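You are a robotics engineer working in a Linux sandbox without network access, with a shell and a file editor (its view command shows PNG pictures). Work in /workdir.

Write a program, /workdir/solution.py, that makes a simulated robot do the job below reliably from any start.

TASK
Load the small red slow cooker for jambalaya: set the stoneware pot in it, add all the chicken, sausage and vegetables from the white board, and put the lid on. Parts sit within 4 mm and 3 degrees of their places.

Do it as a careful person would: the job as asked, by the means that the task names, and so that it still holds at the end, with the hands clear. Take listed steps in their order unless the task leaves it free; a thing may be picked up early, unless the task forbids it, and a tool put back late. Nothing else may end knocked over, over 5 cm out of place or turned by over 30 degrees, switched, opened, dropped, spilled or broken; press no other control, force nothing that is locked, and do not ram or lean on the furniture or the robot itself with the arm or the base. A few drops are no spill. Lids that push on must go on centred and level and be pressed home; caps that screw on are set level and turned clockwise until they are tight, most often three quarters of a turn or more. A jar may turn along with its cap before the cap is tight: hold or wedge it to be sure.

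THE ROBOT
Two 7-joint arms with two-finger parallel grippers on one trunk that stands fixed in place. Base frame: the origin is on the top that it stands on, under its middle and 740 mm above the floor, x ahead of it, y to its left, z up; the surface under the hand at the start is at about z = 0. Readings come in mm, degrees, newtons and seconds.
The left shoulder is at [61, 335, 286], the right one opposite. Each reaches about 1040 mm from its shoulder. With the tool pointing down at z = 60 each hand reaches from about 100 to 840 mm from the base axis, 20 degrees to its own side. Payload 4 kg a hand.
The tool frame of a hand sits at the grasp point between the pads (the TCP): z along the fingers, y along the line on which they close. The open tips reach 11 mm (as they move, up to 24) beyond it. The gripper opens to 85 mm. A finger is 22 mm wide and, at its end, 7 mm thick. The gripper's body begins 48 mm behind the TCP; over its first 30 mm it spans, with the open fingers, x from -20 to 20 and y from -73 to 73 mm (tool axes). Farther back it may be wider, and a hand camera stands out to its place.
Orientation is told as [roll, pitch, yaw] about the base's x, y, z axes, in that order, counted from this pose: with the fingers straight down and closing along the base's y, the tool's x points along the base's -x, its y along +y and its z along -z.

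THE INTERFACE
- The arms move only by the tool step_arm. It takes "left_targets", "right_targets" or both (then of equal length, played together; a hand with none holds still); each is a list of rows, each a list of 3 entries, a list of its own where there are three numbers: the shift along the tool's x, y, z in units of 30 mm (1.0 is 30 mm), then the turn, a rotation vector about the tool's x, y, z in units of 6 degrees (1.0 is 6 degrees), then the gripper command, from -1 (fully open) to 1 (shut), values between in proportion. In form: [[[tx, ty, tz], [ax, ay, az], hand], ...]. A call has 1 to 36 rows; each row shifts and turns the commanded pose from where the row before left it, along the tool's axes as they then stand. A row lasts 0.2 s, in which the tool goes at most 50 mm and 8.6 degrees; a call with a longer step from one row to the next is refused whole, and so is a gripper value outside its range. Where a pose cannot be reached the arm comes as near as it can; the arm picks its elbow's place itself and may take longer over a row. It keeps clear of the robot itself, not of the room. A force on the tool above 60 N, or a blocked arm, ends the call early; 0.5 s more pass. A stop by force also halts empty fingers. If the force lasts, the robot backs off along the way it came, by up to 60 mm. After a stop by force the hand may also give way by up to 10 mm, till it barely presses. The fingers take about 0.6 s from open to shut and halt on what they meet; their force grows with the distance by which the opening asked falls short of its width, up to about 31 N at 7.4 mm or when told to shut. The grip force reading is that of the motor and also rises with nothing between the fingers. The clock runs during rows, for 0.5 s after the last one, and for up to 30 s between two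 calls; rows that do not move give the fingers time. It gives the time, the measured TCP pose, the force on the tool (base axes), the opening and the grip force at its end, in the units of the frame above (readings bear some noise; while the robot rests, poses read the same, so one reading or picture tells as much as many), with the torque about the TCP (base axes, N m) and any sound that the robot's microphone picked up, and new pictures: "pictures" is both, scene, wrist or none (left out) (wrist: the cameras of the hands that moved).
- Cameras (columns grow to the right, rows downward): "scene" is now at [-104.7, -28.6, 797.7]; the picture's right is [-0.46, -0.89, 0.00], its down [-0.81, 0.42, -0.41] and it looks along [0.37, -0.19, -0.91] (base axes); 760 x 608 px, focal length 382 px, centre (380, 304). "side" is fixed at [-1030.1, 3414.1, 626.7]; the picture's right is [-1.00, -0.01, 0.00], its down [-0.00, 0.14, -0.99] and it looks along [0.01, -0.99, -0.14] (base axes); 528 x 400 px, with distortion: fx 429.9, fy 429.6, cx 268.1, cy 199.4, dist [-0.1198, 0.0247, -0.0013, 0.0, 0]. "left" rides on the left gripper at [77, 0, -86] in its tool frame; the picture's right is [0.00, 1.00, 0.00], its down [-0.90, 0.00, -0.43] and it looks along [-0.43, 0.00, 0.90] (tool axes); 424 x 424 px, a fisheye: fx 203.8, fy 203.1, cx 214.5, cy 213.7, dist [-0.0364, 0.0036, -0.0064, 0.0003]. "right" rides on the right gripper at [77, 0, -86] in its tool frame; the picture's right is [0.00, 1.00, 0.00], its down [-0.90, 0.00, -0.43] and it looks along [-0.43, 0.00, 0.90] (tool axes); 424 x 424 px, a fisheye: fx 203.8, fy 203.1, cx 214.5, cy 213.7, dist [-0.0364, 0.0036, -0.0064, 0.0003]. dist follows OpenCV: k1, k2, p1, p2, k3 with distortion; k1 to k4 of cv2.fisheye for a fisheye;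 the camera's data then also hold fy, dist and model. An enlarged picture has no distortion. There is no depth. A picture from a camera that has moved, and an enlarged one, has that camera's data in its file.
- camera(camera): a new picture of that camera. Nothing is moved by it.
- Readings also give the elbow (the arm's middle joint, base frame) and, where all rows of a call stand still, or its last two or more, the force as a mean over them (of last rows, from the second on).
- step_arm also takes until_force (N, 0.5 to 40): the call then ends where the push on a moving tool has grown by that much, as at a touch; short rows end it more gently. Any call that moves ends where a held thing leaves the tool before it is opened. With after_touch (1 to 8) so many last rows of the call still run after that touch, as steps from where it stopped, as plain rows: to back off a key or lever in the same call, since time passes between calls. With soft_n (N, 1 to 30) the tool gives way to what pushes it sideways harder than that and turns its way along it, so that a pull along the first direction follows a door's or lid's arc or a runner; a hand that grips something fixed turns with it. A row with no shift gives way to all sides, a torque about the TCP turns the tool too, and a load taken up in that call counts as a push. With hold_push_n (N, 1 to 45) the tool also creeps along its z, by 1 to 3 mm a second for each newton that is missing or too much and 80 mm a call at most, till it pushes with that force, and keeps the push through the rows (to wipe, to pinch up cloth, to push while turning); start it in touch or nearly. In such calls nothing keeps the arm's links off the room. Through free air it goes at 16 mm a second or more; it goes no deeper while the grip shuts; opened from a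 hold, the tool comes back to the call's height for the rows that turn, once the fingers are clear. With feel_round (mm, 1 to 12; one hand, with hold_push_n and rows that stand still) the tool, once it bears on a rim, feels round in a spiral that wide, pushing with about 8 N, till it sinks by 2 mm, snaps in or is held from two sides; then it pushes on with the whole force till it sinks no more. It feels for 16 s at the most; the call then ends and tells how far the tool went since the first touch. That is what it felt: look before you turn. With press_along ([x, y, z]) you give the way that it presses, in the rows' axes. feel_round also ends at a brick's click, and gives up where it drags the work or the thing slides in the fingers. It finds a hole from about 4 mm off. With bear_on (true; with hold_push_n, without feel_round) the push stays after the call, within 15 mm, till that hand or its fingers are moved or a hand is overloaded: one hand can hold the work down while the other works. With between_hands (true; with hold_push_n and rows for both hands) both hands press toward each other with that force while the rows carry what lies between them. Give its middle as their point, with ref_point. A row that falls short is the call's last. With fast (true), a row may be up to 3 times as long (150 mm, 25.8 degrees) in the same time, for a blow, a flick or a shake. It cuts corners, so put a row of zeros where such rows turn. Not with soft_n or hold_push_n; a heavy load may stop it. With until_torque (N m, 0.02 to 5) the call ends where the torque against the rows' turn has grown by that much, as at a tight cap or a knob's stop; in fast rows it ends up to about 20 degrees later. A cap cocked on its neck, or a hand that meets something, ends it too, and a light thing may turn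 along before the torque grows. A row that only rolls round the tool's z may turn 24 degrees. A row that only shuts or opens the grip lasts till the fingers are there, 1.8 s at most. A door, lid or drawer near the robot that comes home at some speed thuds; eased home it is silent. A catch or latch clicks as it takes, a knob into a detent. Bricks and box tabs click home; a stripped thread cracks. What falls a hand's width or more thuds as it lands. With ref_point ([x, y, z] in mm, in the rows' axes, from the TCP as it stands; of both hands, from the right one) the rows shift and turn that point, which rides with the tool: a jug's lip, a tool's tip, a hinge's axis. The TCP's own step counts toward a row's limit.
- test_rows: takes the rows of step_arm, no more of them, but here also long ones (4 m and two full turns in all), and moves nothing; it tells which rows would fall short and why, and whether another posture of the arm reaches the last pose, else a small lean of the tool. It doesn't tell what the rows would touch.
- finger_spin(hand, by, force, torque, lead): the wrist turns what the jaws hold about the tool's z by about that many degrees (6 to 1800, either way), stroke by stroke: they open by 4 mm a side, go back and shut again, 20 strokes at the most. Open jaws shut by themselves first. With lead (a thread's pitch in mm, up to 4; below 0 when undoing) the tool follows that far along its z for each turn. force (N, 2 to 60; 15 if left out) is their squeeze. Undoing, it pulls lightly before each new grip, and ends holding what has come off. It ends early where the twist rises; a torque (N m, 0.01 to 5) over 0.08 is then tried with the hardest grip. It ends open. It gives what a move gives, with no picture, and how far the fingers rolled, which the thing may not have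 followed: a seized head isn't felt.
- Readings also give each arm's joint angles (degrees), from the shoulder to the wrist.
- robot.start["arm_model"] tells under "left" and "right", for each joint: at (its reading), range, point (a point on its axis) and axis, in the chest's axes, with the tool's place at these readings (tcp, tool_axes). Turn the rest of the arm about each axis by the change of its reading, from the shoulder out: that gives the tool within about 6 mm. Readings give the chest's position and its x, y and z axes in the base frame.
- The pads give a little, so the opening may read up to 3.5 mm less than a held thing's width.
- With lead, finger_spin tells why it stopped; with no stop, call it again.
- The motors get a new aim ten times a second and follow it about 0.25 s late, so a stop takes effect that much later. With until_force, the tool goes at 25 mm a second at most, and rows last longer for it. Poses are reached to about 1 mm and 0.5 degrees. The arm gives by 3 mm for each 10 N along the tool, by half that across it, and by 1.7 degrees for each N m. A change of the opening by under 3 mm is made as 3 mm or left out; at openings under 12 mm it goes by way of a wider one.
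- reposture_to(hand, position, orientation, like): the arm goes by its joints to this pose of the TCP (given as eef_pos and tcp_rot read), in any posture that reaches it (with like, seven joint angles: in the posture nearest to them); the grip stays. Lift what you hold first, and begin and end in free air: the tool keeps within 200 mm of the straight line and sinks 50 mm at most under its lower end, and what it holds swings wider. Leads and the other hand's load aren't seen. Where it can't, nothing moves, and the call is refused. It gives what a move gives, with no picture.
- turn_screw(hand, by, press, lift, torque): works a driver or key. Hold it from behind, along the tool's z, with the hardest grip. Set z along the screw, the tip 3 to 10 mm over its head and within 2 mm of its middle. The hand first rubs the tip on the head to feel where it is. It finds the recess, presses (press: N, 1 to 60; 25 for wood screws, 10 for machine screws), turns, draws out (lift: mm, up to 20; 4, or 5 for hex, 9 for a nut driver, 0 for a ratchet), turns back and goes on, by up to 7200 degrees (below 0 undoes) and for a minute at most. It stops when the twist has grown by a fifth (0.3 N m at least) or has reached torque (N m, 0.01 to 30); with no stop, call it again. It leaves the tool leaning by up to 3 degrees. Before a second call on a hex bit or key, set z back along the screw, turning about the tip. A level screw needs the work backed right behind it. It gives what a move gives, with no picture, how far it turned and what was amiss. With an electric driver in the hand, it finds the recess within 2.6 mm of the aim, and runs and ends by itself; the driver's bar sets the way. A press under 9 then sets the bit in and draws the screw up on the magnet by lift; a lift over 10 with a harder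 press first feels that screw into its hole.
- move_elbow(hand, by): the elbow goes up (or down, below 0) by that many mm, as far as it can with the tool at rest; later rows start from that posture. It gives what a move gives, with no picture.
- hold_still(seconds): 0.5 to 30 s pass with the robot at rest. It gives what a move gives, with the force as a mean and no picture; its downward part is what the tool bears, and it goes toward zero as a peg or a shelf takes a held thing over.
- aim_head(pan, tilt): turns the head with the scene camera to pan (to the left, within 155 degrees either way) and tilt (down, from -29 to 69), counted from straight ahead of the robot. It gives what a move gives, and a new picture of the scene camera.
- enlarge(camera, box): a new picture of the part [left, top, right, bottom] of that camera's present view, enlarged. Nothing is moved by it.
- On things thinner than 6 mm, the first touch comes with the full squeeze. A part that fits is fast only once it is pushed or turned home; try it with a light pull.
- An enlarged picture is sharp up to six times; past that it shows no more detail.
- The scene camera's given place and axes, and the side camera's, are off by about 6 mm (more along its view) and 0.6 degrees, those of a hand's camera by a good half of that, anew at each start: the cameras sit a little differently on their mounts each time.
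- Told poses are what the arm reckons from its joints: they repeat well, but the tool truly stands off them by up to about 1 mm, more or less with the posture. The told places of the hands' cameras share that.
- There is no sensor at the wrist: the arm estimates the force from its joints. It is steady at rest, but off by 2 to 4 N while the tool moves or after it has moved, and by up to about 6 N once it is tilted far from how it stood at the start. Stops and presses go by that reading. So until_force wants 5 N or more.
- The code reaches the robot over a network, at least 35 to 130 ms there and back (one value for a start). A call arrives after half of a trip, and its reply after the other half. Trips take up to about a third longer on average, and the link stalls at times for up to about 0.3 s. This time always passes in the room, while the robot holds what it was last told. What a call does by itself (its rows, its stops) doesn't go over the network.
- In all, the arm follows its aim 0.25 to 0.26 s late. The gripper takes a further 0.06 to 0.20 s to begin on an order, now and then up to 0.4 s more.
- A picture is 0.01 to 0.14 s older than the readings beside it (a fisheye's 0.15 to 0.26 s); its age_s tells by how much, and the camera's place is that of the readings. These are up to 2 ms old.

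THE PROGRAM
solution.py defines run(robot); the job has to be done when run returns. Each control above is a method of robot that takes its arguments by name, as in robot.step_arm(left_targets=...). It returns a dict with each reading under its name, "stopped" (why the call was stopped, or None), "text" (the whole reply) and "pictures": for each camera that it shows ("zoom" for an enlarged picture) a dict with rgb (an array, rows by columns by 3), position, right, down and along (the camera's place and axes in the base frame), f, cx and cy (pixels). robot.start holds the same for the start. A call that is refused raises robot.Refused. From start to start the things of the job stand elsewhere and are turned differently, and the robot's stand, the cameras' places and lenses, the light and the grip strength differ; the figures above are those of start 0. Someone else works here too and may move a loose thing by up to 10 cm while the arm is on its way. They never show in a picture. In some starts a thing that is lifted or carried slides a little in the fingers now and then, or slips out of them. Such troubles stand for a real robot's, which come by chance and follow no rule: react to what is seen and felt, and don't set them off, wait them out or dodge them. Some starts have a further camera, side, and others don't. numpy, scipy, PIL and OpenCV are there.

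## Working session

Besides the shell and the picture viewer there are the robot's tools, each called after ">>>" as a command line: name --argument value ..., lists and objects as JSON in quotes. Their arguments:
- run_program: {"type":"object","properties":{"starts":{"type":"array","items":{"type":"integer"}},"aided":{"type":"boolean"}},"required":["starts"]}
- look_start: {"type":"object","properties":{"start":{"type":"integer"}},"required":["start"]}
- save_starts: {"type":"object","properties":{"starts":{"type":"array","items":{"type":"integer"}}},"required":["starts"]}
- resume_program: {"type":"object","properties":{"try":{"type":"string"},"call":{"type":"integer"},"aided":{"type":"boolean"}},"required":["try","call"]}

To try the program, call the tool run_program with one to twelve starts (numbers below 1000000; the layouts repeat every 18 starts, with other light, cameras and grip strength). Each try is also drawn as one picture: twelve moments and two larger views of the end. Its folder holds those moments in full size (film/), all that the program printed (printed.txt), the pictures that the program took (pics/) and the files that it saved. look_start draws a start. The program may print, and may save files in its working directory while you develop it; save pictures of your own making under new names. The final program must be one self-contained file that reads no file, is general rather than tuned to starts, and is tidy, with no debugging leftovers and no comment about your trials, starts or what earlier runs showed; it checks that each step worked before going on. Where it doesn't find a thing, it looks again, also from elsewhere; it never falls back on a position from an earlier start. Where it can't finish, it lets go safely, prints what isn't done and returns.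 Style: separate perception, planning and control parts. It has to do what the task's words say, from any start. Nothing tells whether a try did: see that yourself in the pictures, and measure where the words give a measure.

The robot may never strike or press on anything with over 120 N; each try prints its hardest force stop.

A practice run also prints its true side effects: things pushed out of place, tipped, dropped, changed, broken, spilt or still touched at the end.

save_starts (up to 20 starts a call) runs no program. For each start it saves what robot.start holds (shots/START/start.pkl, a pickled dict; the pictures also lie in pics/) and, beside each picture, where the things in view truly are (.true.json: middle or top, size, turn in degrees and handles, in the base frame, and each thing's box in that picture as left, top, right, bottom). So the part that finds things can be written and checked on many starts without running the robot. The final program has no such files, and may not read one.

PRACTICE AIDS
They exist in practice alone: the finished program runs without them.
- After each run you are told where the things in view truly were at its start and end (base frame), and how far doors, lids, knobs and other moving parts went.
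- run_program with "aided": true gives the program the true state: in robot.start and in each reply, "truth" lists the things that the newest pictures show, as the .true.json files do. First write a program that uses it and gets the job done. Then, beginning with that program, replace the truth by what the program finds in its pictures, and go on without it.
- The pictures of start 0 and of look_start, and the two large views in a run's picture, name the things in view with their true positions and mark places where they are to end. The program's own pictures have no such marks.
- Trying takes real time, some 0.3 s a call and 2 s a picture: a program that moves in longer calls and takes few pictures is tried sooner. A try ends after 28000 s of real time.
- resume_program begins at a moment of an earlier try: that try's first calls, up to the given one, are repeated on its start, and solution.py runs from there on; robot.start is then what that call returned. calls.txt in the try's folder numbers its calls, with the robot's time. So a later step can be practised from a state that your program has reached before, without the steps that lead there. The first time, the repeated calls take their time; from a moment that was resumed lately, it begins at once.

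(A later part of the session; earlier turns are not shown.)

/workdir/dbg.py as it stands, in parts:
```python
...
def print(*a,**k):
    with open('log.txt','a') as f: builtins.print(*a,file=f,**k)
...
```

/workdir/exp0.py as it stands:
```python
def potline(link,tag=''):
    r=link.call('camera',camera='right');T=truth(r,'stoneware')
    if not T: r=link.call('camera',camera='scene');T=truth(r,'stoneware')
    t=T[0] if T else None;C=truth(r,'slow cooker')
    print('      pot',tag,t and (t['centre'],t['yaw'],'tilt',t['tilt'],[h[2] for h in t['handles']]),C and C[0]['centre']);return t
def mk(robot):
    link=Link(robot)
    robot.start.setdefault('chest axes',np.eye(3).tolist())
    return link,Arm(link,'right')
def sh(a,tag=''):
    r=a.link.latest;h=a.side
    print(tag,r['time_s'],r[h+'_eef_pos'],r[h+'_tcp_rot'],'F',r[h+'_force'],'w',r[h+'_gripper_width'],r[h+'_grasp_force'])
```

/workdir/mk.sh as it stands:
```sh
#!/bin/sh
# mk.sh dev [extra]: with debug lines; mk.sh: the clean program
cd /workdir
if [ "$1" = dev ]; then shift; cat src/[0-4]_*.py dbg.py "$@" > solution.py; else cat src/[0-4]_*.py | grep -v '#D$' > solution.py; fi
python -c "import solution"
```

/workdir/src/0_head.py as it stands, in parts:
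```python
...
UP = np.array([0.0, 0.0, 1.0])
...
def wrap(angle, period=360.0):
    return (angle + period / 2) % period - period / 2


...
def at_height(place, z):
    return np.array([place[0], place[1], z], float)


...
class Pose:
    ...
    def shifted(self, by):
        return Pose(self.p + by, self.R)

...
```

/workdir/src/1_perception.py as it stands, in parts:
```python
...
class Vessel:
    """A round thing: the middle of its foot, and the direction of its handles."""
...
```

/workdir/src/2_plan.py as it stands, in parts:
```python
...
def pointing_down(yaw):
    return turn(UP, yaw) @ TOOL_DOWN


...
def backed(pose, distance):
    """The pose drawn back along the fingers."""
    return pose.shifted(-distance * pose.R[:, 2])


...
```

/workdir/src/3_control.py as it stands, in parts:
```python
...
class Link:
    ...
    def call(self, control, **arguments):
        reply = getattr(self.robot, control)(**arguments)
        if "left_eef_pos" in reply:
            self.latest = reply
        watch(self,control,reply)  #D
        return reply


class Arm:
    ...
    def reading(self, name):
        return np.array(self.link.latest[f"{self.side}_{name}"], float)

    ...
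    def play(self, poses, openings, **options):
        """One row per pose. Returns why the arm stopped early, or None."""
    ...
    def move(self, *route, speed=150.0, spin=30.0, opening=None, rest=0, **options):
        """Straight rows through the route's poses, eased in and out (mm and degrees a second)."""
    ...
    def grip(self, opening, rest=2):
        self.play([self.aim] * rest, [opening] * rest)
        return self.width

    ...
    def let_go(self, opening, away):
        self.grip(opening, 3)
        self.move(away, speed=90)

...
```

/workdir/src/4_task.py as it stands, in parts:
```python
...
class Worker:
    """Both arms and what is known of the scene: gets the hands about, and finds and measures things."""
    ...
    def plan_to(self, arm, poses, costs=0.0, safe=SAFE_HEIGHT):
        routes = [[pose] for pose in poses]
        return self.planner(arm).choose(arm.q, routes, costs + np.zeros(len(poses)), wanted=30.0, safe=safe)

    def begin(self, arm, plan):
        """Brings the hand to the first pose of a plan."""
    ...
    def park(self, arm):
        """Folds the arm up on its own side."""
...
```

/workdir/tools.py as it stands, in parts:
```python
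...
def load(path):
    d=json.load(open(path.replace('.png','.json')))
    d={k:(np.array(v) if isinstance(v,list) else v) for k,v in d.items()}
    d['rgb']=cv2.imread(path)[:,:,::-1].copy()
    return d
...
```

>>> run_program --starts '[14]' --aided true

```text
start 14: the program ran to its end; ended at 120 s after 88 calls; force stops 0; side effects: jam tomato broken; jam tomato broken; jam celery broken; picture: runs/028_start14/film.png
truly, at the start (base frame, mm): small red slow cooker middle [351.0, -252.0, 59.0], turned -90.0 degrees; black stoneware pot middle [372.0, -535.0, 48.0], turned -10.0 degrees; chicken piece middle [272.0, 180.0, 18.0], turned 81.0 degrees; chicken piece middle [394.0, 28.0, 20.0], turned -76.0 degrees; tomato chunk middle [492.0, 76.0, 10.0], turned -117.0 degrees; tomato chunk middle [453.0, 135.0, 10.0], turned 8.0 degrees; celery piece middle [464.0, 189.0, 9.0], turned 45.0 degrees; celery piece middle [263.0, 81.0, 17.0], turned -60.0 degrees; bell pepper piece middle [106.0, 45.0, 9.0], turned -7.0 degrees; onion wedge middle [141.0, 198.0, 10.0], turned -101.0 degrees; sausage piece middle [216.0, 145.0, 20.0], turned 168.0 degrees; sausage piece middle [329.0, -23.0, 20.0], turned 23.0 degrees; sausage piece middle [175.0, -206.0, 12.0], turned 47.0 degrees; small glass lid middle [576.0, -102.0, 26.0], turned -99.0 degrees; small cooker dial middle [222.0, -251.0, 49.0], turned to 0.0 degrees (shut 0.0, open 180.0); shrimp platter leaflet middle [642.0, 235.0, 133.0], turned -90.0 degrees
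truly, at the end (base frame, mm): small red slow cooker middle [351.0, -252.0, 59.0], turned -90.0 degrees; black stoneware pot middle [372.0, -535.0, 48.0], turned -10.0 degrees; chicken piece middle [272.0, 180.0, 18.0], turned 81.0 degrees; chicken piece middle [394.0, 28.0, 20.0], turned -76.0 degrees; tomato chunk middle [491.0, 77.0, 10.0], turned -117.0 degrees; tomato chunk middle [453.0, 138.0, 10.0], turned 8.0 degrees; celery piece middle [466.0, 190.0, 9.0], turned 45.0 degrees; celery piece middle [263.0, 81.0, 17.0], turned -60.0 degrees; bell pepper piece middle [106.0, 45.0, 9.0], turned -7.0 degrees; onion wedge middle [141.0, 198.0, 10.0], turned -101.0 degrees; sausage piece middle [216.0, 145.0, 20.0], turned 168.0 degrees; sausage piece middle [329.0, -23.0, 20.0], turned 23.0 degrees; sausage piece middle [175.0, -206.0, 12.0], turned 47.0 degrees; small glass lid middle [576.0, -102.0, 26.0], turned -99.0 degrees; cooked shrimp middle [449.0, 259.0, 16.0], turned -5.0 degrees; shrimp platter leaflet middle [642.0, 235.0, 133.0], turned -90.0 degrees
truly, parts that move: small cooker dial turns from 0 (shut) to 180 (open) degrees: 0 at the start, 0 to 0 on the way, 0 at the end
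```

```bash
cd /workdir && cut -c1-200 runs/028_start14/log.txt | grep -v "held thing"
```

```text
tomato 24.0 25.7 7.7 {'size': [30.0, 27.0, 21.0], 'yaw': -117.0, 'tilt': 0, 'foot_top_z': [0.0, 21.0]}
tomato 22.5 25.2 11.6 
tomato 21.0 23.6 13.0 
tomato 19.5 22.8 17.5 
tomato 18.0 21.6 18.5 
tomato 16.5 20.7 21.8 {'size': [30.0, 27.0, 21.0], 'yaw': -116.0, 'tilt': 0, 'foot_top_z': [0.0, 21.0]}
tomato 15.0 19.2 19.2 {'size': [30.0, 27.0, 21.0], 'yaw': -117.0, 'tilt': 0, 'foot_top_z': [0.0, 21.0]}
tomato 24.0 25.7 7.8 {'size': [30.0, 27.0, 21.0], 'yaw': 8.0, 'tilt': 0, 'foot_top_z': [0.0, 21.0]}
tomato 22.5 24.8 13.1 
tomato 21.0 24.5 15.7 
tomato 19.5 22.8 18.5 {'size': [30.0, 27.0, 21.0], 'yaw': 7.0, 'tilt': 0, 'foot_top_z': [0.0, 21.0]}
tomato 18.0 22.4 20.4 {'size': [30.0, 27.0, 21.0], 'yaw': 8.0, 'tilt': 0, 'foot_top_z': [0.0, 21.0]}
tomato 16.5 21.2 23.1 
tomato 15.0 20.1 23.0 
celery 30.0 31.3 3.9 {'size': [32.0, 30.0, 18.0], 'yaw': 45.0, 'tilt': 0, 'foot_top_z': [0.0, 18.0]}
celery 28.5 30.4 8.1 
celery 27.0 29.9 13.6 
celery 25.5 29.2 15.6 
celery 24.0 28.1 19.0 
celery 22.5 27.2 23.6 
celery 21.0 26.0 23.2 
celery 19.5 25.2 29.1 
celery 18.0 23.6 23.7 
celery 16.5 22.4 35.2 
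celery 15.0 21.9 36.4 
```

```bash
cd /workdir && cat > exp.py <<'E'
def run(robot):
    w=Worker(robot);link=w.link;a=w.arms[1];w.park(w.arms[0]);rng=np.random.default_rng()
    w.scene.cooker=Vessel(np.array([343,-252,0.]),90)
    for name,p,z,yaw,level in (('tomato',(492,76),0,-117,6),('tomato',(453,135),0,8,10),('celery',(464,189),0,45,6),('celery',(263,81),8,-60,11),('sausage',(329,-23),8,0,14)):
        p=np.array([*p,0.]);y=wrap(yaw+rng.choice([0,90])+rng.uniform(-15,15),180)
        top=Pose(at_height(p+rng.uniform(-2,2,3),200),pointing_down(y))
        w.begin(a,w.plan_to(a,[top,Pose(top.p,pointing_down(y+180))]));g=Pose(at_height(top.p,26.4+z),a.aim.R)
        a.move(backed(g,40),g,speed=80,opening=50)
        out=[]
        for o in np.arange(36+rng.uniform(0,1.5),14,-1.5):
            a.play([a.aim]*3,[o+4.7,o,o]);f=a.reading('grasp_force')
            if f>1.5: out.append(f'{o:.1f}/{a.width}/{f}')
            if f>level: break
        print(name,round(wrap(y-yaw,180)),*out[-4:])
        a.let_go(50,backed(g,170))
E
./mk.sh dev exp0.py exp.py
```

```text
(no output)
```

>>> run_program --starts '[14,32,50,68]' --aided true

```text
start 14: the program ran to its end; ended at 132 s after 70 calls; force stops 0; side effects: none; picture: runs/029_start14/film.png
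truly, at the start (base frame, mm): small red slow cooker middle [351.0, -252.0, 59.0], turned -90.0 degrees; black stoneware pot middle [372.0, -535.0, 48.0], turned -10.0 degrees; chicken piece middle [272.0, 180.0, 18.0], turned 81.0 degrees; chicken piece middle [394.0, 28.0, 20.0], turned -76.0 degrees; tomato chunk middle [492.0, 76.0, 10.0], turned -117.0 degrees; tomato chunk middle [453.0, 135.0, 10.0], turned 8.0 degrees; celery piece middle [464.0, 189.0, 9.0], turned 45.0 degrees; celery piece middle [263.0, 81.0, 17.0], turned -60.0 degrees; bell pepper piece middle [106.0, 45.0, 9.0], turned -7.0 degrees; onion wedge middle [141.0, 198.0, 10.0], turned -101.0 degrees; sausage piece middle [216.0, 145.0, 20.0], turned 168.0 degrees; sausage piece middle [329.0, -23.0, 20.0], turned 23.0 degrees; sausage piece middle [175.0, -206.0, 12.0], turned 47.0 degrees; small glass lid middle [576.0, -102.0, 26.0], turned -99.0 degrees; small cooker dial middle [222.0, -251.0, 49.0], turned to 0.0 degrees (shut 0.0, open 180.0); shrimp platter leaflet middle [642.0, 235.0, 133.0], turned -90.0 degrees
truly, at the end (base frame, mm): small red slow cooker middle [351.0, -252.0, 59.0], turned -90.0 degrees; black stoneware pot middle [372.0, -535.0, 48.0], turned -10.0 degrees; chicken piece middle [272.0, 181.0, 18.0], turned 81.0 degrees; chicken piece middle [394.0, 28.0, 20.0], turned -76.0 degrees; tomato chunk middle [490.0, 79.0, 10.0], turned -127.0 degrees; tomato chunk middle [454.0, 137.0, 10.0], turned 5.0 degrees; celery piece middle [469.0, 190.0, 9.0], turned 56.0 degrees; celery piece middle [262.0, 85.0, 17.0], turned -48.0 degrees; bell pepper piece middle [106.0, 45.0, 9.0], turned -7.0 degrees; onion wedge middle [141.0, 198.0, 10.0], turned -101.0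 degrees; sausage piece middle [216.0, 145.0, 20.0], turned 168.0 degrees; sausage piece middle [328.0, -23.0, 20.0], turned 23.0 degrees; sausage piece middle [175.0, -206.0, 12.0], turned 47.0 degrees; small glass lid middle [576.0, -102.0, 26.0], turned -99.0 degrees; white cutting board middle [306.0, 48.0, 4.0], turned -90.0 degrees; small cooker dial middle [222.0, -251.0, 49.0], turned to 0.0 degrees (shut 0.0, open 180.0)
truly, parts that move: small cooker dial turns from 0 (shut) to 180 (open) degrees: 0 at the start, 0 to 0 on the way, 0 at the end

start 32: the program ran to its end; ended at 134 s after 72 calls; force stops 0; side effects: none; picture: runs/029_start32/film.png
truly, at the start (base frame, mm): small red slow cooker middle [351.0, -252.0, 59.0], turned -90.0 degrees; black stoneware pot middle [372.0, -535.0, 48.0], turned -10.0 degrees; chicken piece middle [272.0, 181.0, 18.0], turned 81.0 degrees; chicken piece middle [394.0, 28.0, 20.0], turned -76.0 degrees; tomato chunk middle [492.0, 76.0, 10.0], turned -117.0 degrees; tomato chunk middle [453.0, 135.0, 10.0], turned 8.0 degrees; celery piece middle [464.0, 189.0, 9.0], turned 45.0 degrees; celery piece middle [263.0, 81.0, 17.0], turned -60.0 degrees; bell pepper piece middle [106.0, 45.0, 9.0], turned -7.0 degrees; onion wedge middle [141.0, 199.0, 10.0], turned -101.0 degrees; sausage piece middle [216.0, 145.0, 20.0], turned 168.0 degrees; sausage piece middle [329.0, -23.0, 20.0], turned 23.0 degrees; sausage piece middle [175.0, -206.0, 12.0], turned 47.0 degrees; small glass lid middle [576.0, -101.0, 26.0], turned -99.0 degrees; shrimp platter leaflet middle [642.0, 235.0, 133.0], turned -90.0 degrees; jambalaya leaflet middle [642.0, -440.0, 133.0], turned -90.0 degrees
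truly, at the end (base frame, mm): small red slow cooker middle [351.0, -252.0, 59.0], turned -90.0 degrees; black stoneware pot middle [372.0, -535.0, 48.0], turned -10.0 degrees; chicken piece middle [272.0, 181.0, 18.0], turned 81.0 degrees; chicken piece middle [394.0, 28.0, 20.0], turned -76.0 degrees; tomato chunk middle [490.0, 72.0, 10.0], turned -130.0 degrees; tomato chunk middle [453.0, 134.0, 10.0], turned 6.0 degrees; celery piece middle [469.0, 188.0, 9.0], turned 35.0 degrees; celery piece middle [263.0, 82.0, 17.0], turned -46.0 degrees; bell pepper piece middle [106.0, 45.0, 9.0], turned -7.0 degrees; onion wedge middle [141.0, 199.0, 10.0], turned -101.0 degrees; sausage piece middle [216.0, 145.0, 20.0], turned 168.0 degrees; sausage piece middle [329.0, -23.0, 20.0], turned 23.0 degrees; sausage piece middle [175.0, -206.0, 12.0], turned 47.0 degrees; small glass lid middle [576.0, -101.0, 26.0], turned -99.0 degrees; white cutting board middle [306.0, 48.0, 4.0], turned -90.0 degrees; small cooker dial middle [222.0, -251.0, 49.0], turned to 0.0 degrees (shut 0.0, open 180.0)
truly, parts that move: small cooker dial turns from 0 (shut) to 180 (open) degrees: 0 at the start, 0 to 0 on the way, 0 at the end

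start 50: the program ran to its end; ended at 122 s after 65 calls; force stops 0; side effects: none; picture: runs/029_start50/film.png
truly, at the start (base frame, mm): small red slow cooker middle [351.0, -252.0, 59.0], turned -90.0 degrees; black stoneware pot middle [372.0, -535.0, 48.0], turned -10.0 degrees; chicken piece middle [272.0, 181.0, 18.0], turned 81.0 degrees; chicken piece middle [394.0, 28.0, 20.0], turned -76.0 degrees; tomato chunk middle [492.0, 76.0, 10.0], turned -117.0 degrees; tomato chunk middle [453.0, 135.0, 10.0], turned 8.0 degrees; celery piece middle [464.0, 189.0, 9.0], turned 45.0 degrees; celery piece middle [263.0, 81.0, 17.0], turned -60.0 degrees; bell pepper piece middle [106.0, 45.0, 9.0], turned -7.0 degrees; onion wedge middle [141.0, 199.0, 10.0], turned -101.0 degrees; sausage piece middle [216.0, 145.0, 20.0], turned 168.0 degrees; sausage piece middle [329.0, -23.0, 20.0], turned 23.0 degrees; sausage piece middle [175.0, -206.0, 12.0], turned 47.0 degrees; small glass lid middle [576.0, -101.0, 26.0], turned -99.0 degrees; shrimp platter leaflet middle [642.0, 235.0, 133.0], turned -90.0 degrees; cooked shrimp middle [449.0, 259.0, 16.0], turned -5.0 degrees
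truly, at the end (base frame, mm): small red slow cooker middle [351.0, -252.0, 59.0], turned -90.0 degrees; black stoneware pot middle [372.0, -535.0, 48.0], turned -10.0 degrees; chicken piece middle [272.0, 181.0, 18.0], turned 81.0 degrees; chicken piece middle [394.0, 28.0, 20.0], turned -76.0 degrees; tomato chunk middle [492.0, 75.0, 10.0], turned -115.0 degrees; tomato chunk middle [453.0, 135.0, 10.0], turned 7.0 degrees; celery piece middle [468.0, 188.0, 9.0], turned 43.0 degrees; celery piece middle [264.0, 81.0, 17.0], turned -49.0 degrees; bell pepper piece middle [106.0, 45.0, 9.0], turned -7.0 degrees; onion wedge middle [141.0, 199.0, 10.0], turned -101.0 degrees; sausage piece middle [216.0, 145.0, 20.0], turned 168.0 degrees; sausage piece middle [329.0, -25.0, 20.0], turned 24.0 degrees; sausage piece middle [175.0, -206.0, 12.0], turned 47.0 degrees; small glass lid middle [576.0, -101.0, 26.0], turned -99.0 degrees; white cutting board middle [306.0, 48.0, 4.0], turned -90.0 degrees; small cooker dial middle [222.0, -251.0, 49.0], turned to 0.0 degrees (shut 0.0, open 180.0)
truly, parts that move: small cooker dial turns from 0 (shut) to 180 (open) degrees: 0 at the start, 0 to 0 on the way, 0 at the end

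start 68: the program ran to its end; ended at 146 s after 80 calls; force stops 0; side effects: none; picture: runs/029_start68/film.png
truly, at the start (base frame, mm): small red slow cooker middle [351.0, -252.0, 59.0], turned -90.0 degrees; black stoneware pot middle [372.0, -535.0, 48.0], turned -10.0 degrees; chicken piece middle [272.0, 181.0, 18.0], turned 81.0 degrees; chicken piece middle [394.0, 28.0, 20.0], turned -76.0 degrees; tomato chunk middle [492.0, 76.0, 10.0], turned -117.0 degrees; tomato chunk middle [453.0, 135.0, 10.0], turned 8.0 degrees; celery piece middle [464.0, 189.0, 9.0], turned 45.0 degrees; celery piece middle [263.0, 81.0, 17.0], turned -60.0 degrees; bell pepper piece middle [106.0, 45.0, 9.0], turned -7.0 degrees; onion wedge middle [141.0, 199.0, 10.0], turned -101.0 degrees; sausage piece middle [216.0, 145.0, 20.0], turned 168.0 degrees; sausage piece middle [329.0, -23.0, 20.0], turned 23.0 degrees; sausage piece middle [175.0, -206.0, 12.0], turned 47.0 degrees; small glass lid middle [576.0, -101.0, 26.0], turned -99.0 degrees; jambalaya leaflet middle [642.0, -440.0, 133.0], turned -90.0 degrees; small cooker dial middle [222.0, -251.0, 49.0], turned to 0.0 degrees (shut 0.0, open 180.0)
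truly, at the end (base frame, mm): small red slow cooker middle [351.0, -252.0, 59.0], turned -90.0 degrees; black stoneware pot middle [372.0, -535.0, 48.0], turned -10.0 degrees; chicken piece middle [272.0, 181.0, 18.0], turned 81.0 degrees; chicken piece middle [394.0, 28.0, 20.0], turned -76.0 degrees; tomato chunk middle [493.0, 76.0, 10.0], turned -116.0 degrees; tomato chunk middle [453.0, 136.0, 10.0], turned 14.0 degrees; celery piece middle [463.0, 190.0, 9.0], turned 57.0 degrees; celery piece middle [263.0, 81.0, 17.0], turned -57.0 degrees; bell pepper piece middle [106.0, 45.0, 9.0], turned -7.0 degrees; onion wedge middle [141.0, 199.0, 10.0], turned -101.0 degrees; sausage piece middle [216.0, 145.0, 20.0], turned 168.0 degrees; sausage piece middle [329.0, -23.0, 20.0], turned 23.0 degrees; sausage piece middle [175.0, -206.0, 12.0], turned 47.0 degrees; small glass lid middle [576.0, -101.0, 26.0], turned -99.0 degrees; white cutting board middle [306.0, 48.0, 4.0], turned -90.0 degrees; small cooker dial middle [222.0, -251.0, 49.0], turned to 0.0 degrees (shut 0.0, open 180.0)
truly, parts that move: small cooker dial turns from 0 (shut) to 180 (open) degrees: 0 at the start, 0 to 0 on the way, 0 at the end
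```

```bash
cd /workdir && for s in 14 32 50 68; do grep -v "held thing" runs/029_start$s/log.txt | cut -c1-100; done; grep -h "grasp \[" runs/025_start14/log.txt | cut -c1-100 | tail -5; sed -n '/^piece tomato/,$p' runs/025_start14/log.txt | grep -i "feel\|  !" | cut -c1-140
```

```text
tomato -10 27.1/28.1/3.1 25.6/26.4/2.3 24.1/25.7/7.8
tomato -13 28.4/28.4/5.5 26.9/28.4/4.7 25.4/28.1/7.4 23.9/27.2/14.9
celery -79 30.6/31.3/2.4 29.1/30.8/5.5 27.6/29.9/13.8
celery -79 30.8/31.6/1.8 29.3/31.3/5.6 27.8/30.4/11.1
sausage 89 25.3/27.2/6.1 23.8/26.9/11.7 22.3/26.4/17.2
tomato -13 25.7/26.5/2.0 24.2/25.9/4.2 22.7/25.6/8.6
tomato -2 24.6/25.9/3.5 23.1/25.6/7.8 21.6/25.2/12.4
celery 80 36.1/36.4/1.7 30.1/31.1/3.4 28.6/30.8/6.3
celery -76 28.0/30.1/3.8 26.5/29.2/8.9 25.0/28.8/13.3
sausage 1 25.8/27.2/3.3 24.3/26.8/7.6 22.8/26.8/12.3 21.3/26.5/16.4
tomato -88 27.3/28.7/4.3 25.8/28.1/9.2
tomato 89 28.4/29.0/2.9 26.9/28.7/5.9 25.4/28.1/11.8
celery 88 27.3/28.4/3.5 25.8/28.1/8.9
celery -79 30.9/31.4/2.0 29.4/30.7/5.2 27.9/30.4/10.0 26.4/29.7/16.9
sausage -9 25.5/24.8/32.4
tomato 1 24.2/26.1/4.4 22.7/25.5/6.2
tomato -83 27.6/30.0/5.0 26.1/28.5/6.0 24.6/28.5/7.7 23.1/27.9/10.2
celery 12 26.2/27.3/1.8 24.7/26.7/3.2 23.2/26.4/5.3 21.7/26.1/9.5
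celery 3 24.9/27.9/5.2 23.4/27.6/6.9 21.9/27.3/10.8 20.4/26.7/12.4
sausage 6 22.5/26.7/7.7 21.0/26.4/12.3 19.5/26.4/13.1 18.0/26.1/20.7
  grasp [167.6  -4.6  15. ] slant 1 score 8.9 width 30 tcp [167.6  -4.6  26.4] lean 0
  grasp [261.1  80.4  15. ] slant 2 score 10.3 width 29 tcp [261.1  80.5  34.4] lean 0
  grasp [463.6 189.   15. ] slant 2 score 10.7 width 30 tcp [463.3 189.3  26.4] lean 0
  grasp [490.3  74.8  15. ] slant 3 score 10.5 width 32 tcp [490.2  74.5  26.4] lean 0
  grasp [452.1 133.5  15. ] slant 1 score 11.0 width 30 tcp [452.1 133.5  26.4] lean 0
  feel 0.0 None [0.7 2.5 0.2]
    ! 402 step_arm stopped in row 3 (right hand): the held thing left the tool; the commanded pose is now the measured one
  feel 0.0 None [0.4 2.4 0.5]
  feel 0.0 None [ 0.7  2.6 -1.1]
  feel 0.0 None [-0.8  2.5 -0.4]
  feel 0.0 None [-0.8  2.8  1.5]
  feel 7.8 stopped in row 13 (right hand): the force on the tool changed by as mu [ 0.8  3.1 -3.5]
```

```bash
cd /workdir && cat > exp.py <<'E'
def run(robot):
    import json
    w=Worker(robot);link=w.link;a=w.arms[1];w.park(w.arms[0]);rng=np.random.default_rng()
    w.scene.cooker=Vessel(np.array([343,-252,0.]),90)
    top=Pose(np.array([329,-23,200.]),pointing_down(0))
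    w.begin(a,w.plan_to(a,[top,Pose(top.p,pointing_down(180))]));g=Pose(at_height(top.p,34.4),a.aim.R)
    a.move(backed(g,40),g,speed=80,opening=50)
    out=[]
    def rec(k,o,st): out.append((k,float(o),a.width,float(a.reading('grasp_force')),bool(st)))
    for n in range(36):
        for k,up in (('A',4.7),('B',9)):
            a.grip(36,1)
            for o in 29.5+rng.uniform(0,1.5)-1.5*np.arange(4):
                rec(k,o,a.play([a.aim]*3,[o+up,o,o]))
        a.grip(38,1)
        for o in 30+rng.uniform(0,3.1)-3.1*np.arange(3):
            rec('C',o,a.play([a.aim]*2,[o,o]))
        a.grip(45,1);o=rng.uniform(23,28);rec('D',o,a.play([a.aim]*2,[o,o]))
    json.dump(out,open('out.json','w'))
    a.let_go(50,backed(g,170))
E
./mk.sh dev exp0.py exp.py
```

```text
(no output)
```

>>> run_program --starts '[14,50]'

```text
start 14: the program ran to its end; ended at 768 s after 585 calls; force stops 0; side effects: none; picture: runs/030_start14/film.png
truly, at the start (base frame, mm): small red slow cooker middle [351.0, -252.0, 59.0], turned -90.0 degrees; black stoneware pot middle [372.0, -535.0, 48.0], turned -10.0 degrees; chicken piece middle [272.0, 180.0, 18.0], turned 81.0 degrees; chicken piece middle [394.0, 28.0, 20.0], turned -76.0 degrees; tomato chunk middle [492.0, 76.0, 10.0], turned -117.0 degrees; tomato chunk middle [453.0, 135.0, 10.0], turned 8.0 degrees; celery piece middle [464.0, 189.0, 9.0], turned 45.0 degrees; celery piece middle [263.0, 81.0, 17.0], turned -60.0 degrees; bell pepper piece middle [106.0, 45.0, 9.0], turned -7.0 degrees; onion wedge middle [141.0, 198.0, 10.0], turned -101.0 degrees; sausage piece middle [216.0, 145.0, 20.0], turned 168.0 degrees; sausage piece middle [329.0, -23.0, 20.0], turned 23.0 degrees;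 sausage piece middle [175.0, -206.0, 12.0], turned 47.0 degrees; small glass lid middle [576.0, -102.0, 26.0], turned -99.0 degrees; small cooker dial middle [222.0, -251.0, 49.0], turned to 0.0 degrees (shut 0.0, open 180.0); shrimp platter leaflet middle [642.0, 235.0, 133.0], turned -90.0 degrees
truly, at the end (base frame, mm): small red slow cooker middle [351.0, -252.0, 59.0], turned -90.0 degrees; black stoneware pot middle [372.0, -535.0, 48.0], turned -10.0 degrees; chicken piece middle [272.0, 182.0, 17.0], turned 85.0 degrees; chicken piece middle [394.0, 28.0, 20.0], turned -76.0 degrees; tomato chunk middle [492.0, 76.0, 10.0], turned -117.0 degrees; tomato chunk middle [453.0, 135.0, 10.0], turned 8.0 degrees; celery piece middle [464.0, 189.0, 9.0], turned 45.0 degrees; celery piece middle [263.0, 81.0, 17.0], turned -60.0 degrees; bell pepper piece middle [106.0, 45.0, 9.0], turned -7.0 degrees; onion wedge middle [141.0, 198.0, 10.0], turned -101.0 degrees; sausage piece middle [216.0, 145.0, 20.0], turned 168.0 degrees; sausage piece middle [328.0, -21.0, 20.0], turned 26.0 degrees; sausage piece middle [175.0, -206.0, 12.0], turned 47.0 degrees; small glass lid middle [576.0, -102.0, 26.0], turned -99.0 degrees; white cutting board middle [306.0, 48.0, 4.0], turned -90.0 degrees; small cooker dial middle [222.0, -251.0, 49.0], turned to 0.0 degrees (shut 0.0, open 180.0)
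truly, parts that move: small cooker dial turns from 0 (shut) to 180 (open) degrees: 0 at the start, 0 to 0 on the way, 0 at the end

start 50: the program ran to its end; ended at 752 s after 584 calls; force stops 0; side effects: none; picture: runs/030_start50/film.png
truly, at the start (base frame, mm): small red slow cooker middle [351.0, -252.0, 59.0], turned -90.0 degrees; black stoneware pot middle [372.0, -535.0, 48.0], turned -10.0 degrees; chicken piece middle [272.0, 181.0, 18.0], turned 81.0 degrees; chicken piece middle [394.0, 28.0, 20.0], turned -76.0 degrees; tomato chunk middle [492.0, 76.0, 10.0], turned -117.0 degrees; tomato chunk middle [453.0, 135.0, 10.0], turned 8.0 degrees; celery piece middle [464.0, 189.0, 9.0], turned 45.0 degrees; celery piece middle [263.0, 81.0, 17.0], turned -60.0 degrees; bell pepper piece middle [106.0, 45.0, 9.0], turned -7.0 degrees; onion wedge middle [141.0, 199.0, 10.0], turned -101.0 degrees; sausage piece middle [216.0, 145.0, 20.0], turned 168.0 degrees; sausage piece middle [329.0, -23.0, 20.0], turned 23.0 degrees; sausage piece middle [175.0, -206.0, 12.0], turned 47.0 degrees; small glass lid middle [576.0, -101.0, 26.0], turned -99.0 degrees; shrimp platter leaflet middle [642.0, 235.0, 133.0], turned -90.0 degrees; cooked shrimp middle [449.0, 259.0, 16.0], turned -5.0 degrees
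truly, at the end (base frame, mm): small red slow cooker middle [351.0, -252.0, 59.0], turned -90.0 degrees; black stoneware pot middle [372.0, -535.0, 48.0], turned -10.0 degrees; chicken piece middle [272.0, 182.0, 17.0], turned 85.0 degrees; chicken piece middle [394.0, 28.0, 20.0], turned -76.0 degrees; tomato chunk middle [492.0, 76.0, 10.0], turned -117.0 degrees; tomato chunk middle [453.0, 135.0, 10.0], turned 8.0 degrees; celery piece middle [464.0, 189.0, 9.0], turned 45.0 degrees; celery piece middle [263.0, 81.0, 17.0], turned -60.0 degrees; bell pepper piece middle [106.0, 45.0, 9.0], turned -7.0 degrees; onion wedge middle [141.0, 199.0, 10.0], turned -101.0 degrees; sausage piece middle [216.0, 145.0, 20.0], turned 168.0 degrees; sausage piece middle [328.0, -25.0, 20.0], turned 26.0 degrees; sausage piece middle [175.0, -206.0, 12.0], turned 47.0 degrees; small glass lid middle [576.0, -101.0, 26.0], turned -99.0 degrees; white cutting board middle [306.0, 48.0, 4.0], turned -90.0 degrees; small cooker dial middle [222.0, -251.0, 49.0], turned to 0.0 degrees (shut 0.0, open 180.0)
truly, parts that move: small cooker dial turns from 0 (shut) to 180 (open) degrees: 0 at the start, 0 to 0 on the way, 0 at the end
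```

```bash
cd /workdir && cat > pl.py <<'E'
import json,sys,numpy as np,cv2
D=sum([json.load(open(f)) for f in sys.argv[1:]],[])
ks=sorted({d[0] for d in D});im=np.full((700,330*len(ks),3),255,np.uint8)
for j,k in enumerate(ks):
    x0=330*j+20;cv2.putText(im,k,(x0,15),0,.6,(0,0,0))
    for f in range(0,41,10): cv2.line(im,(x0,340-f*8),(x0+300,340-f*8),(200,200,200))
    for o in range(22,33,2):
        cv2.line(im,(x0+(o-22)*28,20),(x0+(o-22)*28,680),(220,220,220));cv2.putText(im,str(o),(x0+(o-22)*28-8,355),0,.4,(0,0,0));cv2.line(im,(x0,680-(o-22)*28),(x0+300,680-(o-22)*28),(220,220,220))
    for d in D:
        if d[0]==k:
            c=(0,0,255) if d[4] else (200,0,0);x=int(x0+(d[1]-22)*28)
            cv2.circle(im,(x,int(340-d[3]*8)),2,c,-1);cv2.circle(im,(x,int(680-(d[2]-22)*28)),2,c,-1)
cv2.imwrite('v/a.png',im)
E
python pl.py runs/030_*/out.json
```

```text
(no output)
```

View /workdir/v/a.png

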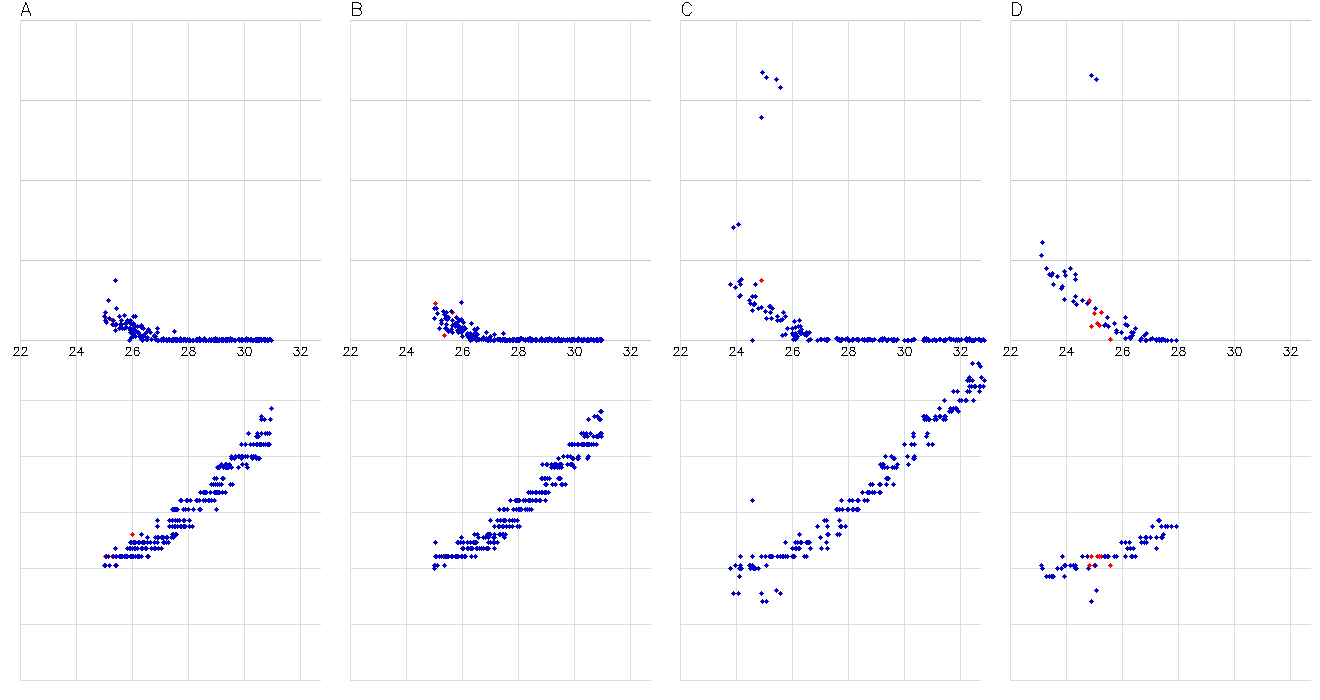

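```bash
cd /workdir && cat > exp.py <<'E'
def run(robot):
    import json
    w=Worker(robot);link=w.link;a=w.arms[1];w.park(w.arms[0]);rng=np.random.default_rng()
    w.scene.cooker=Vessel(np.array([343,-252,0.]),90)
    top=Pose(np.array([329,-23,200.]),pointing_down(0))
    w.begin(a,w.plan_to(a,[top,Pose(top.p,pointing_down(180))]));g=Pose(at_height(top.p,34.4),a.aim.R)
    a.move(backed(g,40),g,speed=80,opening=50)
    out=[]
    def rec(k,o,fn):
        t=link.latest['time_s'];st=fn();dt=link.latest['time_s']-t
        S=[(a.width,float(a.reading('grasp_force')))]
        for _ in range(2):
            link.call('hold_still',seconds=0.5);S.append((a.width,float(a.reading('grasp_force'))))
        out.append((k,float(o),*S[0],st and st[:16],round(dt,1),S))
    for n in range(30):
        o=rng.uniform(24.4,25.9)
        a.grip(36,1);a.grip(o+1.5,1);rec('A',o,lambda:a.play([a.aim]*3,[o+4.7,o,o]))
        a.grip(36,1);a.grip(o+3.1,1);rec('C',o,lambda:a.play([a.aim]*2,[o,o]))
        a.grip(45,1);rec('E',o,lambda:a.play([a.aim],[o]))
        a.grip(45,1);rec('F',o,lambda:a.play([g.shifted(UP*.3*(n%2))if n%2 else g.shifted(-.01*UP)],[o]))
    json.dump(out,open('out.json','w'))
    a.let_go(50,backed(g,170))
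E
./mk.sh dev exp0.py exp.py
```

```text
(no output)
```

>>> run_program --starts '[14]' --aided true

```text
start 14: the program ran to its end; ended at 607 s after 549 calls; force stops 0; side effects: none; picture: runs/031_start14/film.png
truly, at the start (base frame, mm): small red slow cooker middle [351.0, -252.0, 59.0], turned -90.0 degrees; black stoneware pot middle [372.0, -535.0, 48.0], turned -10.0 degrees; chicken piece middle [272.0, 180.0, 18.0], turned 81.0 degrees; chicken piece middle [394.0, 28.0, 20.0], turned -76.0 degrees; tomato chunk middle [492.0, 76.0, 10.0], turned -117.0 degrees; tomato chunk middle [453.0, 135.0, 10.0], turned 8.0 degrees; celery piece middle [464.0, 189.0, 9.0], turned 45.0 degrees; celery piece middle [263.0, 81.0, 17.0], turned -60.0 degrees; bell pepper piece middle [106.0, 45.0, 9.0], turned -7.0 degrees; onion wedge middle [141.0, 198.0, 10.0], turned -101.0 degrees; sausage piece middle [216.0, 145.0, 20.0], turned 168.0 degrees; sausage piece middle [329.0, -23.0, 20.0], turned 23.0 degrees; sausage piece middle [175.0, -206.0, 12.0], turned 47.0 degrees; small glass lid middle [576.0, -102.0, 26.0], turned -99.0 degrees; small cooker dial middle [222.0, -251.0, 49.0], turned to 0.0 degrees (shut 0.0, open 180.0); shrimp platter leaflet middle [642.0, 235.0, 133.0], turned -90.0 degrees
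truly, at the end (base frame, mm): small red slow cooker middle [351.0, -252.0, 59.0], turned -90.0 degrees; black stoneware pot middle [372.0, -535.0, 48.0], turned -10.0 degrees; chicken piece middle [272.0, 183.0, 17.0], turned 89.0 degrees; chicken piece middle [394.0, 28.0, 20.0], turned -76.0 degrees; tomato chunk middle [492.0, 76.0, 10.0], turned -117.0 degrees; tomato chunk middle [453.0, 135.0, 10.0], turned 8.0 degrees; celery piece middle [464.0, 189.0, 9.0], turned 45.0 degrees; celery piece middle [263.0, 81.0, 17.0], turned -60.0 degrees; bell pepper piece middle [106.0, 45.0, 9.0], turned -7.0 degrees; onion wedge middle [141.0, 198.0, 10.0], turned -101.0 degrees; sausage piece middle [216.0, 145.0, 20.0], turned 168.0 degrees; sausage piece middle [329.0, -20.0, 20.0], turned 25.0 degrees; sausage piece middle [175.0, -206.0, 12.0], turned 47.0 degrees; small glass lid middle [576.0, -102.0, 26.0], turned -99.0 degrees; white cutting board middle [306.0, 48.0, 4.0], turned -90.0 degrees; small cooker dial middle [222.0, -251.0, 49.0], turned to 0.0 degrees (shut 0.0, open 180.0)
truly, parts that move: small cooker dial turns from 0 (shut) to 180 (open) degrees: 0 at the start, 0 to 0 on the way, 0 at the end
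```

```bash
cd /workdir && python - <<'E'
import json
D=json.load(open('runs/031_start14/out.json'))
for k in 'ACEF':
    print(k,' | '.join(f"{d[1]:.1f} {d[5]}s{'!' if d[4] else ''} "+' '.join(f'{w:.1f}/{f:.0f}' for w,f in d[6]) for d in sorted(D,key=lambda d:d[1]) if d[0]==k))
E
```

```text
A 24.5 1.3s 26.0/5 26.0/5 26.0/5 | 24.5 1.4s 26.0/5 26.0/5 26.0/5 | 24.5 2.1s 34.3/0 24.8/34 24.8/34 | 24.6 1.6s 26.0/4 26.0/4 26.0/3 | 24.7 1.4s 26.9/8 26.9/8 26.9/8 | 24.7 2.2s! 26.0/4 26.0/4 26.0/4 | 24.8 1.4s 24.8/34 25.2/28 26.0/3 | 24.8 1.4s 26.4/5 26.4/5 26.4/6 | 24.9 1.4s 26.0/3 26.0/4 26.0/3 | 24.9 1.9s! 26.0/4 26.0/4 26.0/4 | 24.9 1.3s 25.7/7 25.7/7 25.7/6 | 25.0 1.0s! 27.2/6 27.2/6 27.2/6 | 25.0 1.4s 26.0/4 26.0/3 26.0/3 | 25.0 1.3s 26.4/2 26.4/3 26.4/2 | 25.1 1.4s 26.4/5 26.4/5 26.4/5 | 25.1 1.4s 26.0/4 26.0/3 26.0/3 | 25.2 1.4s 26.0/4 26.0/3 26.0/4 | 25.2 1.9s! 26.0/3 26.0/3 26.0/3 | 25.2 1.7s! 26.9/3 26.4/2 26.4/3 | 25.3 1.4s 26.9/8 26.9/8 26.9/8 | 25.5 1.4s 26.4/2 26.4/2 26.4/3 | 25.6 1.4s 26.4/2 26.4/2 26.4/2 | 25.6 1.6s 26.0/2 26.0/3 26.0/2 | 25.7 1.6s 26.4/2 26.4/2 26.4/2 | 25.7 1.4s 27.2/5 27.2/5 27.2/6 | 25.7 1.3s 26.4/0 26.4/1 26.4/0 | 25.7 1.5s 26.9/2 26.9/2 26.9/3 | 25.8 1.6s 26.4/1 26.4/1 26.4/1 | 25.8 1.3s 26.4/3 26.4/3 26.4/3 | 25.8 1.7s 26.4/2 26.4/2 26.4/2
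C 24.5 1.0s 26.0/4 26.0/4 26.0/5 | 24.5 1.0s 26.0/4 26.0/5 26.0/5 | 24.5 0.9s 26.0/4 26.0/5 26.0/5 | 24.6 1.0s 26.0/4 26.0/4 26.0/4 | 24.7 1.0s 26.9/10 26.9/9 26.9/9 | 24.7 0.9s 26.0/4 26.0/4 26.0/4 | 24.8 1.0s 26.0/3 26.0/4 26.0/4 | 24.8 1.0s 26.4/4 26.4/4 26.4/5 | 24.9 1.0s 26.0/4 26.0/4 26.0/4 | 24.9 1.1s 26.0/4 26.0/4 26.0/3 | 24.9 1.0s 24.8/33 26.4/2 26.4/2 | 25.0 0.9s 26.9/8 26.9/8 26.9/8 | 25.0 0.9s 26.0/4 26.0/4 26.0/3 | 25.0 1.0s 26.0/3 26.0/3 26.0/3 | 25.1 1.0s 26.4/5 26.4/5 26.4/5 | 25.1 0.9s 26.0/3 26.0/4 26.0/4 | 25.2 0.9s 24.8/33 26.0/2 26.0/3 | 25.2 1.0s 26.0/4 26.0/3 26.0/3 | 25.2 1.0s 26.4/4 26.4/3 26.4/3 | 25.3 0.9s 26.9/8 26.9/8 26.9/8 | 25.5 1.0s 26.0/3 26.0/4 26.0/3 | 25.6 1.0s 26.4/1 26.4/0 26.4/0 | 25.6 0.9s 26.4/1 26.4/1 26.4/2 | 25.7 0.9s 26.4/1 26.4/1 26.4/1 | 25.7 1.0s 27.2/4 27.2/4 27.2/4 | 25.7 1.0s 26.4/2 26.4/2 26.4/2 | 25.7 1.0s 26.9/3 26.9/3 26.9/3 | 25.8 1.0s 26.4/1 26.4/0 26.4/1 | 25.8 1.0s 26.9/1 26.9/2 26.9/2 | 25.8 0.9s 26.4/1 26.4/1 26.4/1
E 24.5 1.2s 26.0/4 26.0/4 26.0/5 | 24.5 1.0s 26.0/4 26.0/4 26.0/4 | 24.5 1.2s 26.0/4 26.0/4 26.0/4 | 24.6 1.0s 26.0/4 26.0/4 26.0/4 | 24.7 1.4s 26.9/9 26.9/9 26.9/9 | 24.7 1.2s 26.0/4 26.0/4 26.0/4 | 24.8 1.2s 26.0/4 26.0/4 26.0/4 | 24.8 1.1s 25.7/24 26.4/3 26.0/6 | 24.9 1.0s 26.0/4 26.0/4 26.0/4 | 24.9 1.1s 26.0/4 26.0/4 26.0/4 | 24.9 1.2s 26.0/4 26.0/3 26.0/4 | 25.0 1.0s 26.9/9 26.9/9 26.9/9 | 25.0 1.2s 26.0/4 26.0/3 26.0/4 | 25.0 1.2s 26.0/4 26.0/3 26.0/4 | 25.1 1.0s 26.4/4 26.4/4 26.4/4 | 25.1 1.1s 26.0/4 26.0/4 26.0/4 | 25.2 1.0s 26.0/3 26.0/3 26.0/4 | 25.2 1.1s 26.4/2 26.4/2 26.4/2 | 25.2 1.0s 26.4/4 26.4/4 26.4/4 | 25.3 1.1s 27.2/5 27.2/5 27.2/6 | 25.5 1.0s 26.4/2 26.4/2 26.4/1 | 25.6 1.0s 26.4/2 26.4/2 26.4/3 | 25.6 1.1s 26.0/3 26.0/3 26.0/2 | 25.7 1.1s 26.4/3 26.4/2 26.4/3 | 25.7 2.1s! 26.9/4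 26.9/4 26.9/3 | 25.7 0.9s 26.4/1 26.4/2 26.4/1 | 25.7 0.9s 26.9/1 26.9/2 26.9/2 | 25.8 1.0s 26.4/1 26.4/1 26.4/0 | 25.8 1.0s 26.4/3 26.4/4 26.4/3 | 25.8 0.9s 26.4/1 26.4/1 26.4/0
F 24.5 1.8s! 26.0/4 33.7/0 26.0/5 | 24.5 1.3s 24.8/34 25.7/8 26.0/4 | 24.5 1.0s 26.0/4 26.0/4 26.0/4 | 24.6 1.2s 26.0/3 26.0/4 26.0/3 | 24.7 1.4s 26.9/8 26.9/9 26.9/9 | 24.7 1.3s 26.0/4 26.0/4 26.0/4 | 24.8 1.1s 26.0/4 26.0/3 26.0/3 | 24.8 0.9s 26.0/4 26.0/5 26.0/4 | 24.9 1.1s 26.0/3 26.0/3 26.0/4 | 24.9 1.3s 26.0/4 26.0/4 26.0/4 | 24.9 1.2s 26.0/4 26.0/3 26.0/4 | 25.0 1.3s 26.9/9 26.9/9 26.9/8 | 25.0 1.2s 26.0/4 26.0/4 26.0/4 | 25.0 1.0s 26.0/4 26.0/4 26.0/4 | 25.1 1.1s 26.4/4 26.4/4 26.4/4 | 25.1 1.0s 26.0/4 26.0/4 26.0/3 | 25.2 1.8s! 26.4/1 26.4/1 26.4/1 | 25.2 1.2s 26.0/3 26.0/3 26.0/2 | 25.2 1.2s 26.4/4 26.4/4 26.4/4 | 25.3 1.2s 26.9/8 26.9/8 26.9/9 | 25.5 1.0s 26.0/2 26.0/3 26.0/3 | 25.6 1.2s 26.4/1 26.4/2 26.4/1 | 25.6 1.0s 26.4/1 26.4/1 26.4/1 | 25.7 1.3s 26.4/2 26.4/2 26.4/1 | 25.7 1.2s 26.4/4 26.4/4 26.4/4 | 25.7 1.3s 26.4/3 26.4/2 26.4/3 | 25.7 1.2s 26.9/3 26.9/2 26.9/2 | 25.8 1.0s 26.4/2 26.4/2 26.4/2 | 25.8 1.1s 26.9/2 26.9/2 26.9/1 | 25.8 1.1s 26.4/2 26.4/2 26.4/2
```

```bash
cd /workdir && python - <<'E'
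import glob,re,collections,numpy as np
S=collections.defaultdict(list);ev=collections.Counter()
for d in sorted(glob.glob('runs/02[45]_*')):
    first=None
    for l in open(d+'/log.txt'):
        w=l.split()
        if l.startswith('piece'): kind=w[1]
        if l.startswith('  grasp'): est=float(re.search(r'width (\d+)',l)[1]);first=None
        if 'held thing left' in l: ev[kind]+=1
        if w and w[0]=='pinch' and first is None and float(w[3])>0.7: first=float(w[2])
        if w and w[0]=='steady' and float(w[3])>8: S[kind].append((est,first,float(w[2])))
for k,v in S.items():
    v=np.array(v);print(k,len(v),'stops',ev[k],'first-est',np.percentile(v[:,1]-v[:,0],[0,10,50,90,100]).round(1),'final-first',np.percentile(v[:,2]-v[:,1],[0,10,25,50,100]).round(1),'first',np.percentile(v[:,1],[0,50,100]))
E
```

```text
chicken 23 stops 3 first-est [-2.1 -0.7  0.6  3.8  6.6] final-first [-1.4 -1.3 -1.2 -1.1 -0.4] first [28.3 28.9 37.6]
sausage 36 stops 5 first-est [-4.1 -2.9 -2.7 -1.7 -0.9] final-first [-1.4 -1.2 -0.9 -0.8 -0.3] first [26.9 27.3 27.9]
onion 16 stops 4 first-est [-2.6 -1.5  1.   2.3  5.2] final-first [-5.4 -0.6  0.   0.   0. ] first [25.8 26.4 31.2]
pepper 12 stops 9 first-est [-3.5 -1.9 -1.   0.1  0.2] final-first [-1.7 -1.3 -1.2 -0.8 -0.3] first [27.6 28.9 31.5]
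celery 28 stops 13 first-est [-7.6 -3.5 -1.7  5.   5.6] final-first [-12.4  -1.7  -1.3  -1.1   0. ] first [22.4 28.7 42.4]
tomato 23 stops 5 first-est [-6.1 -5.5 -3.7 -1.9  4.8] final-first [-11.8  -4.   -2.2  -1.6  -0.7] first [24.9 26.8 38.8]
```

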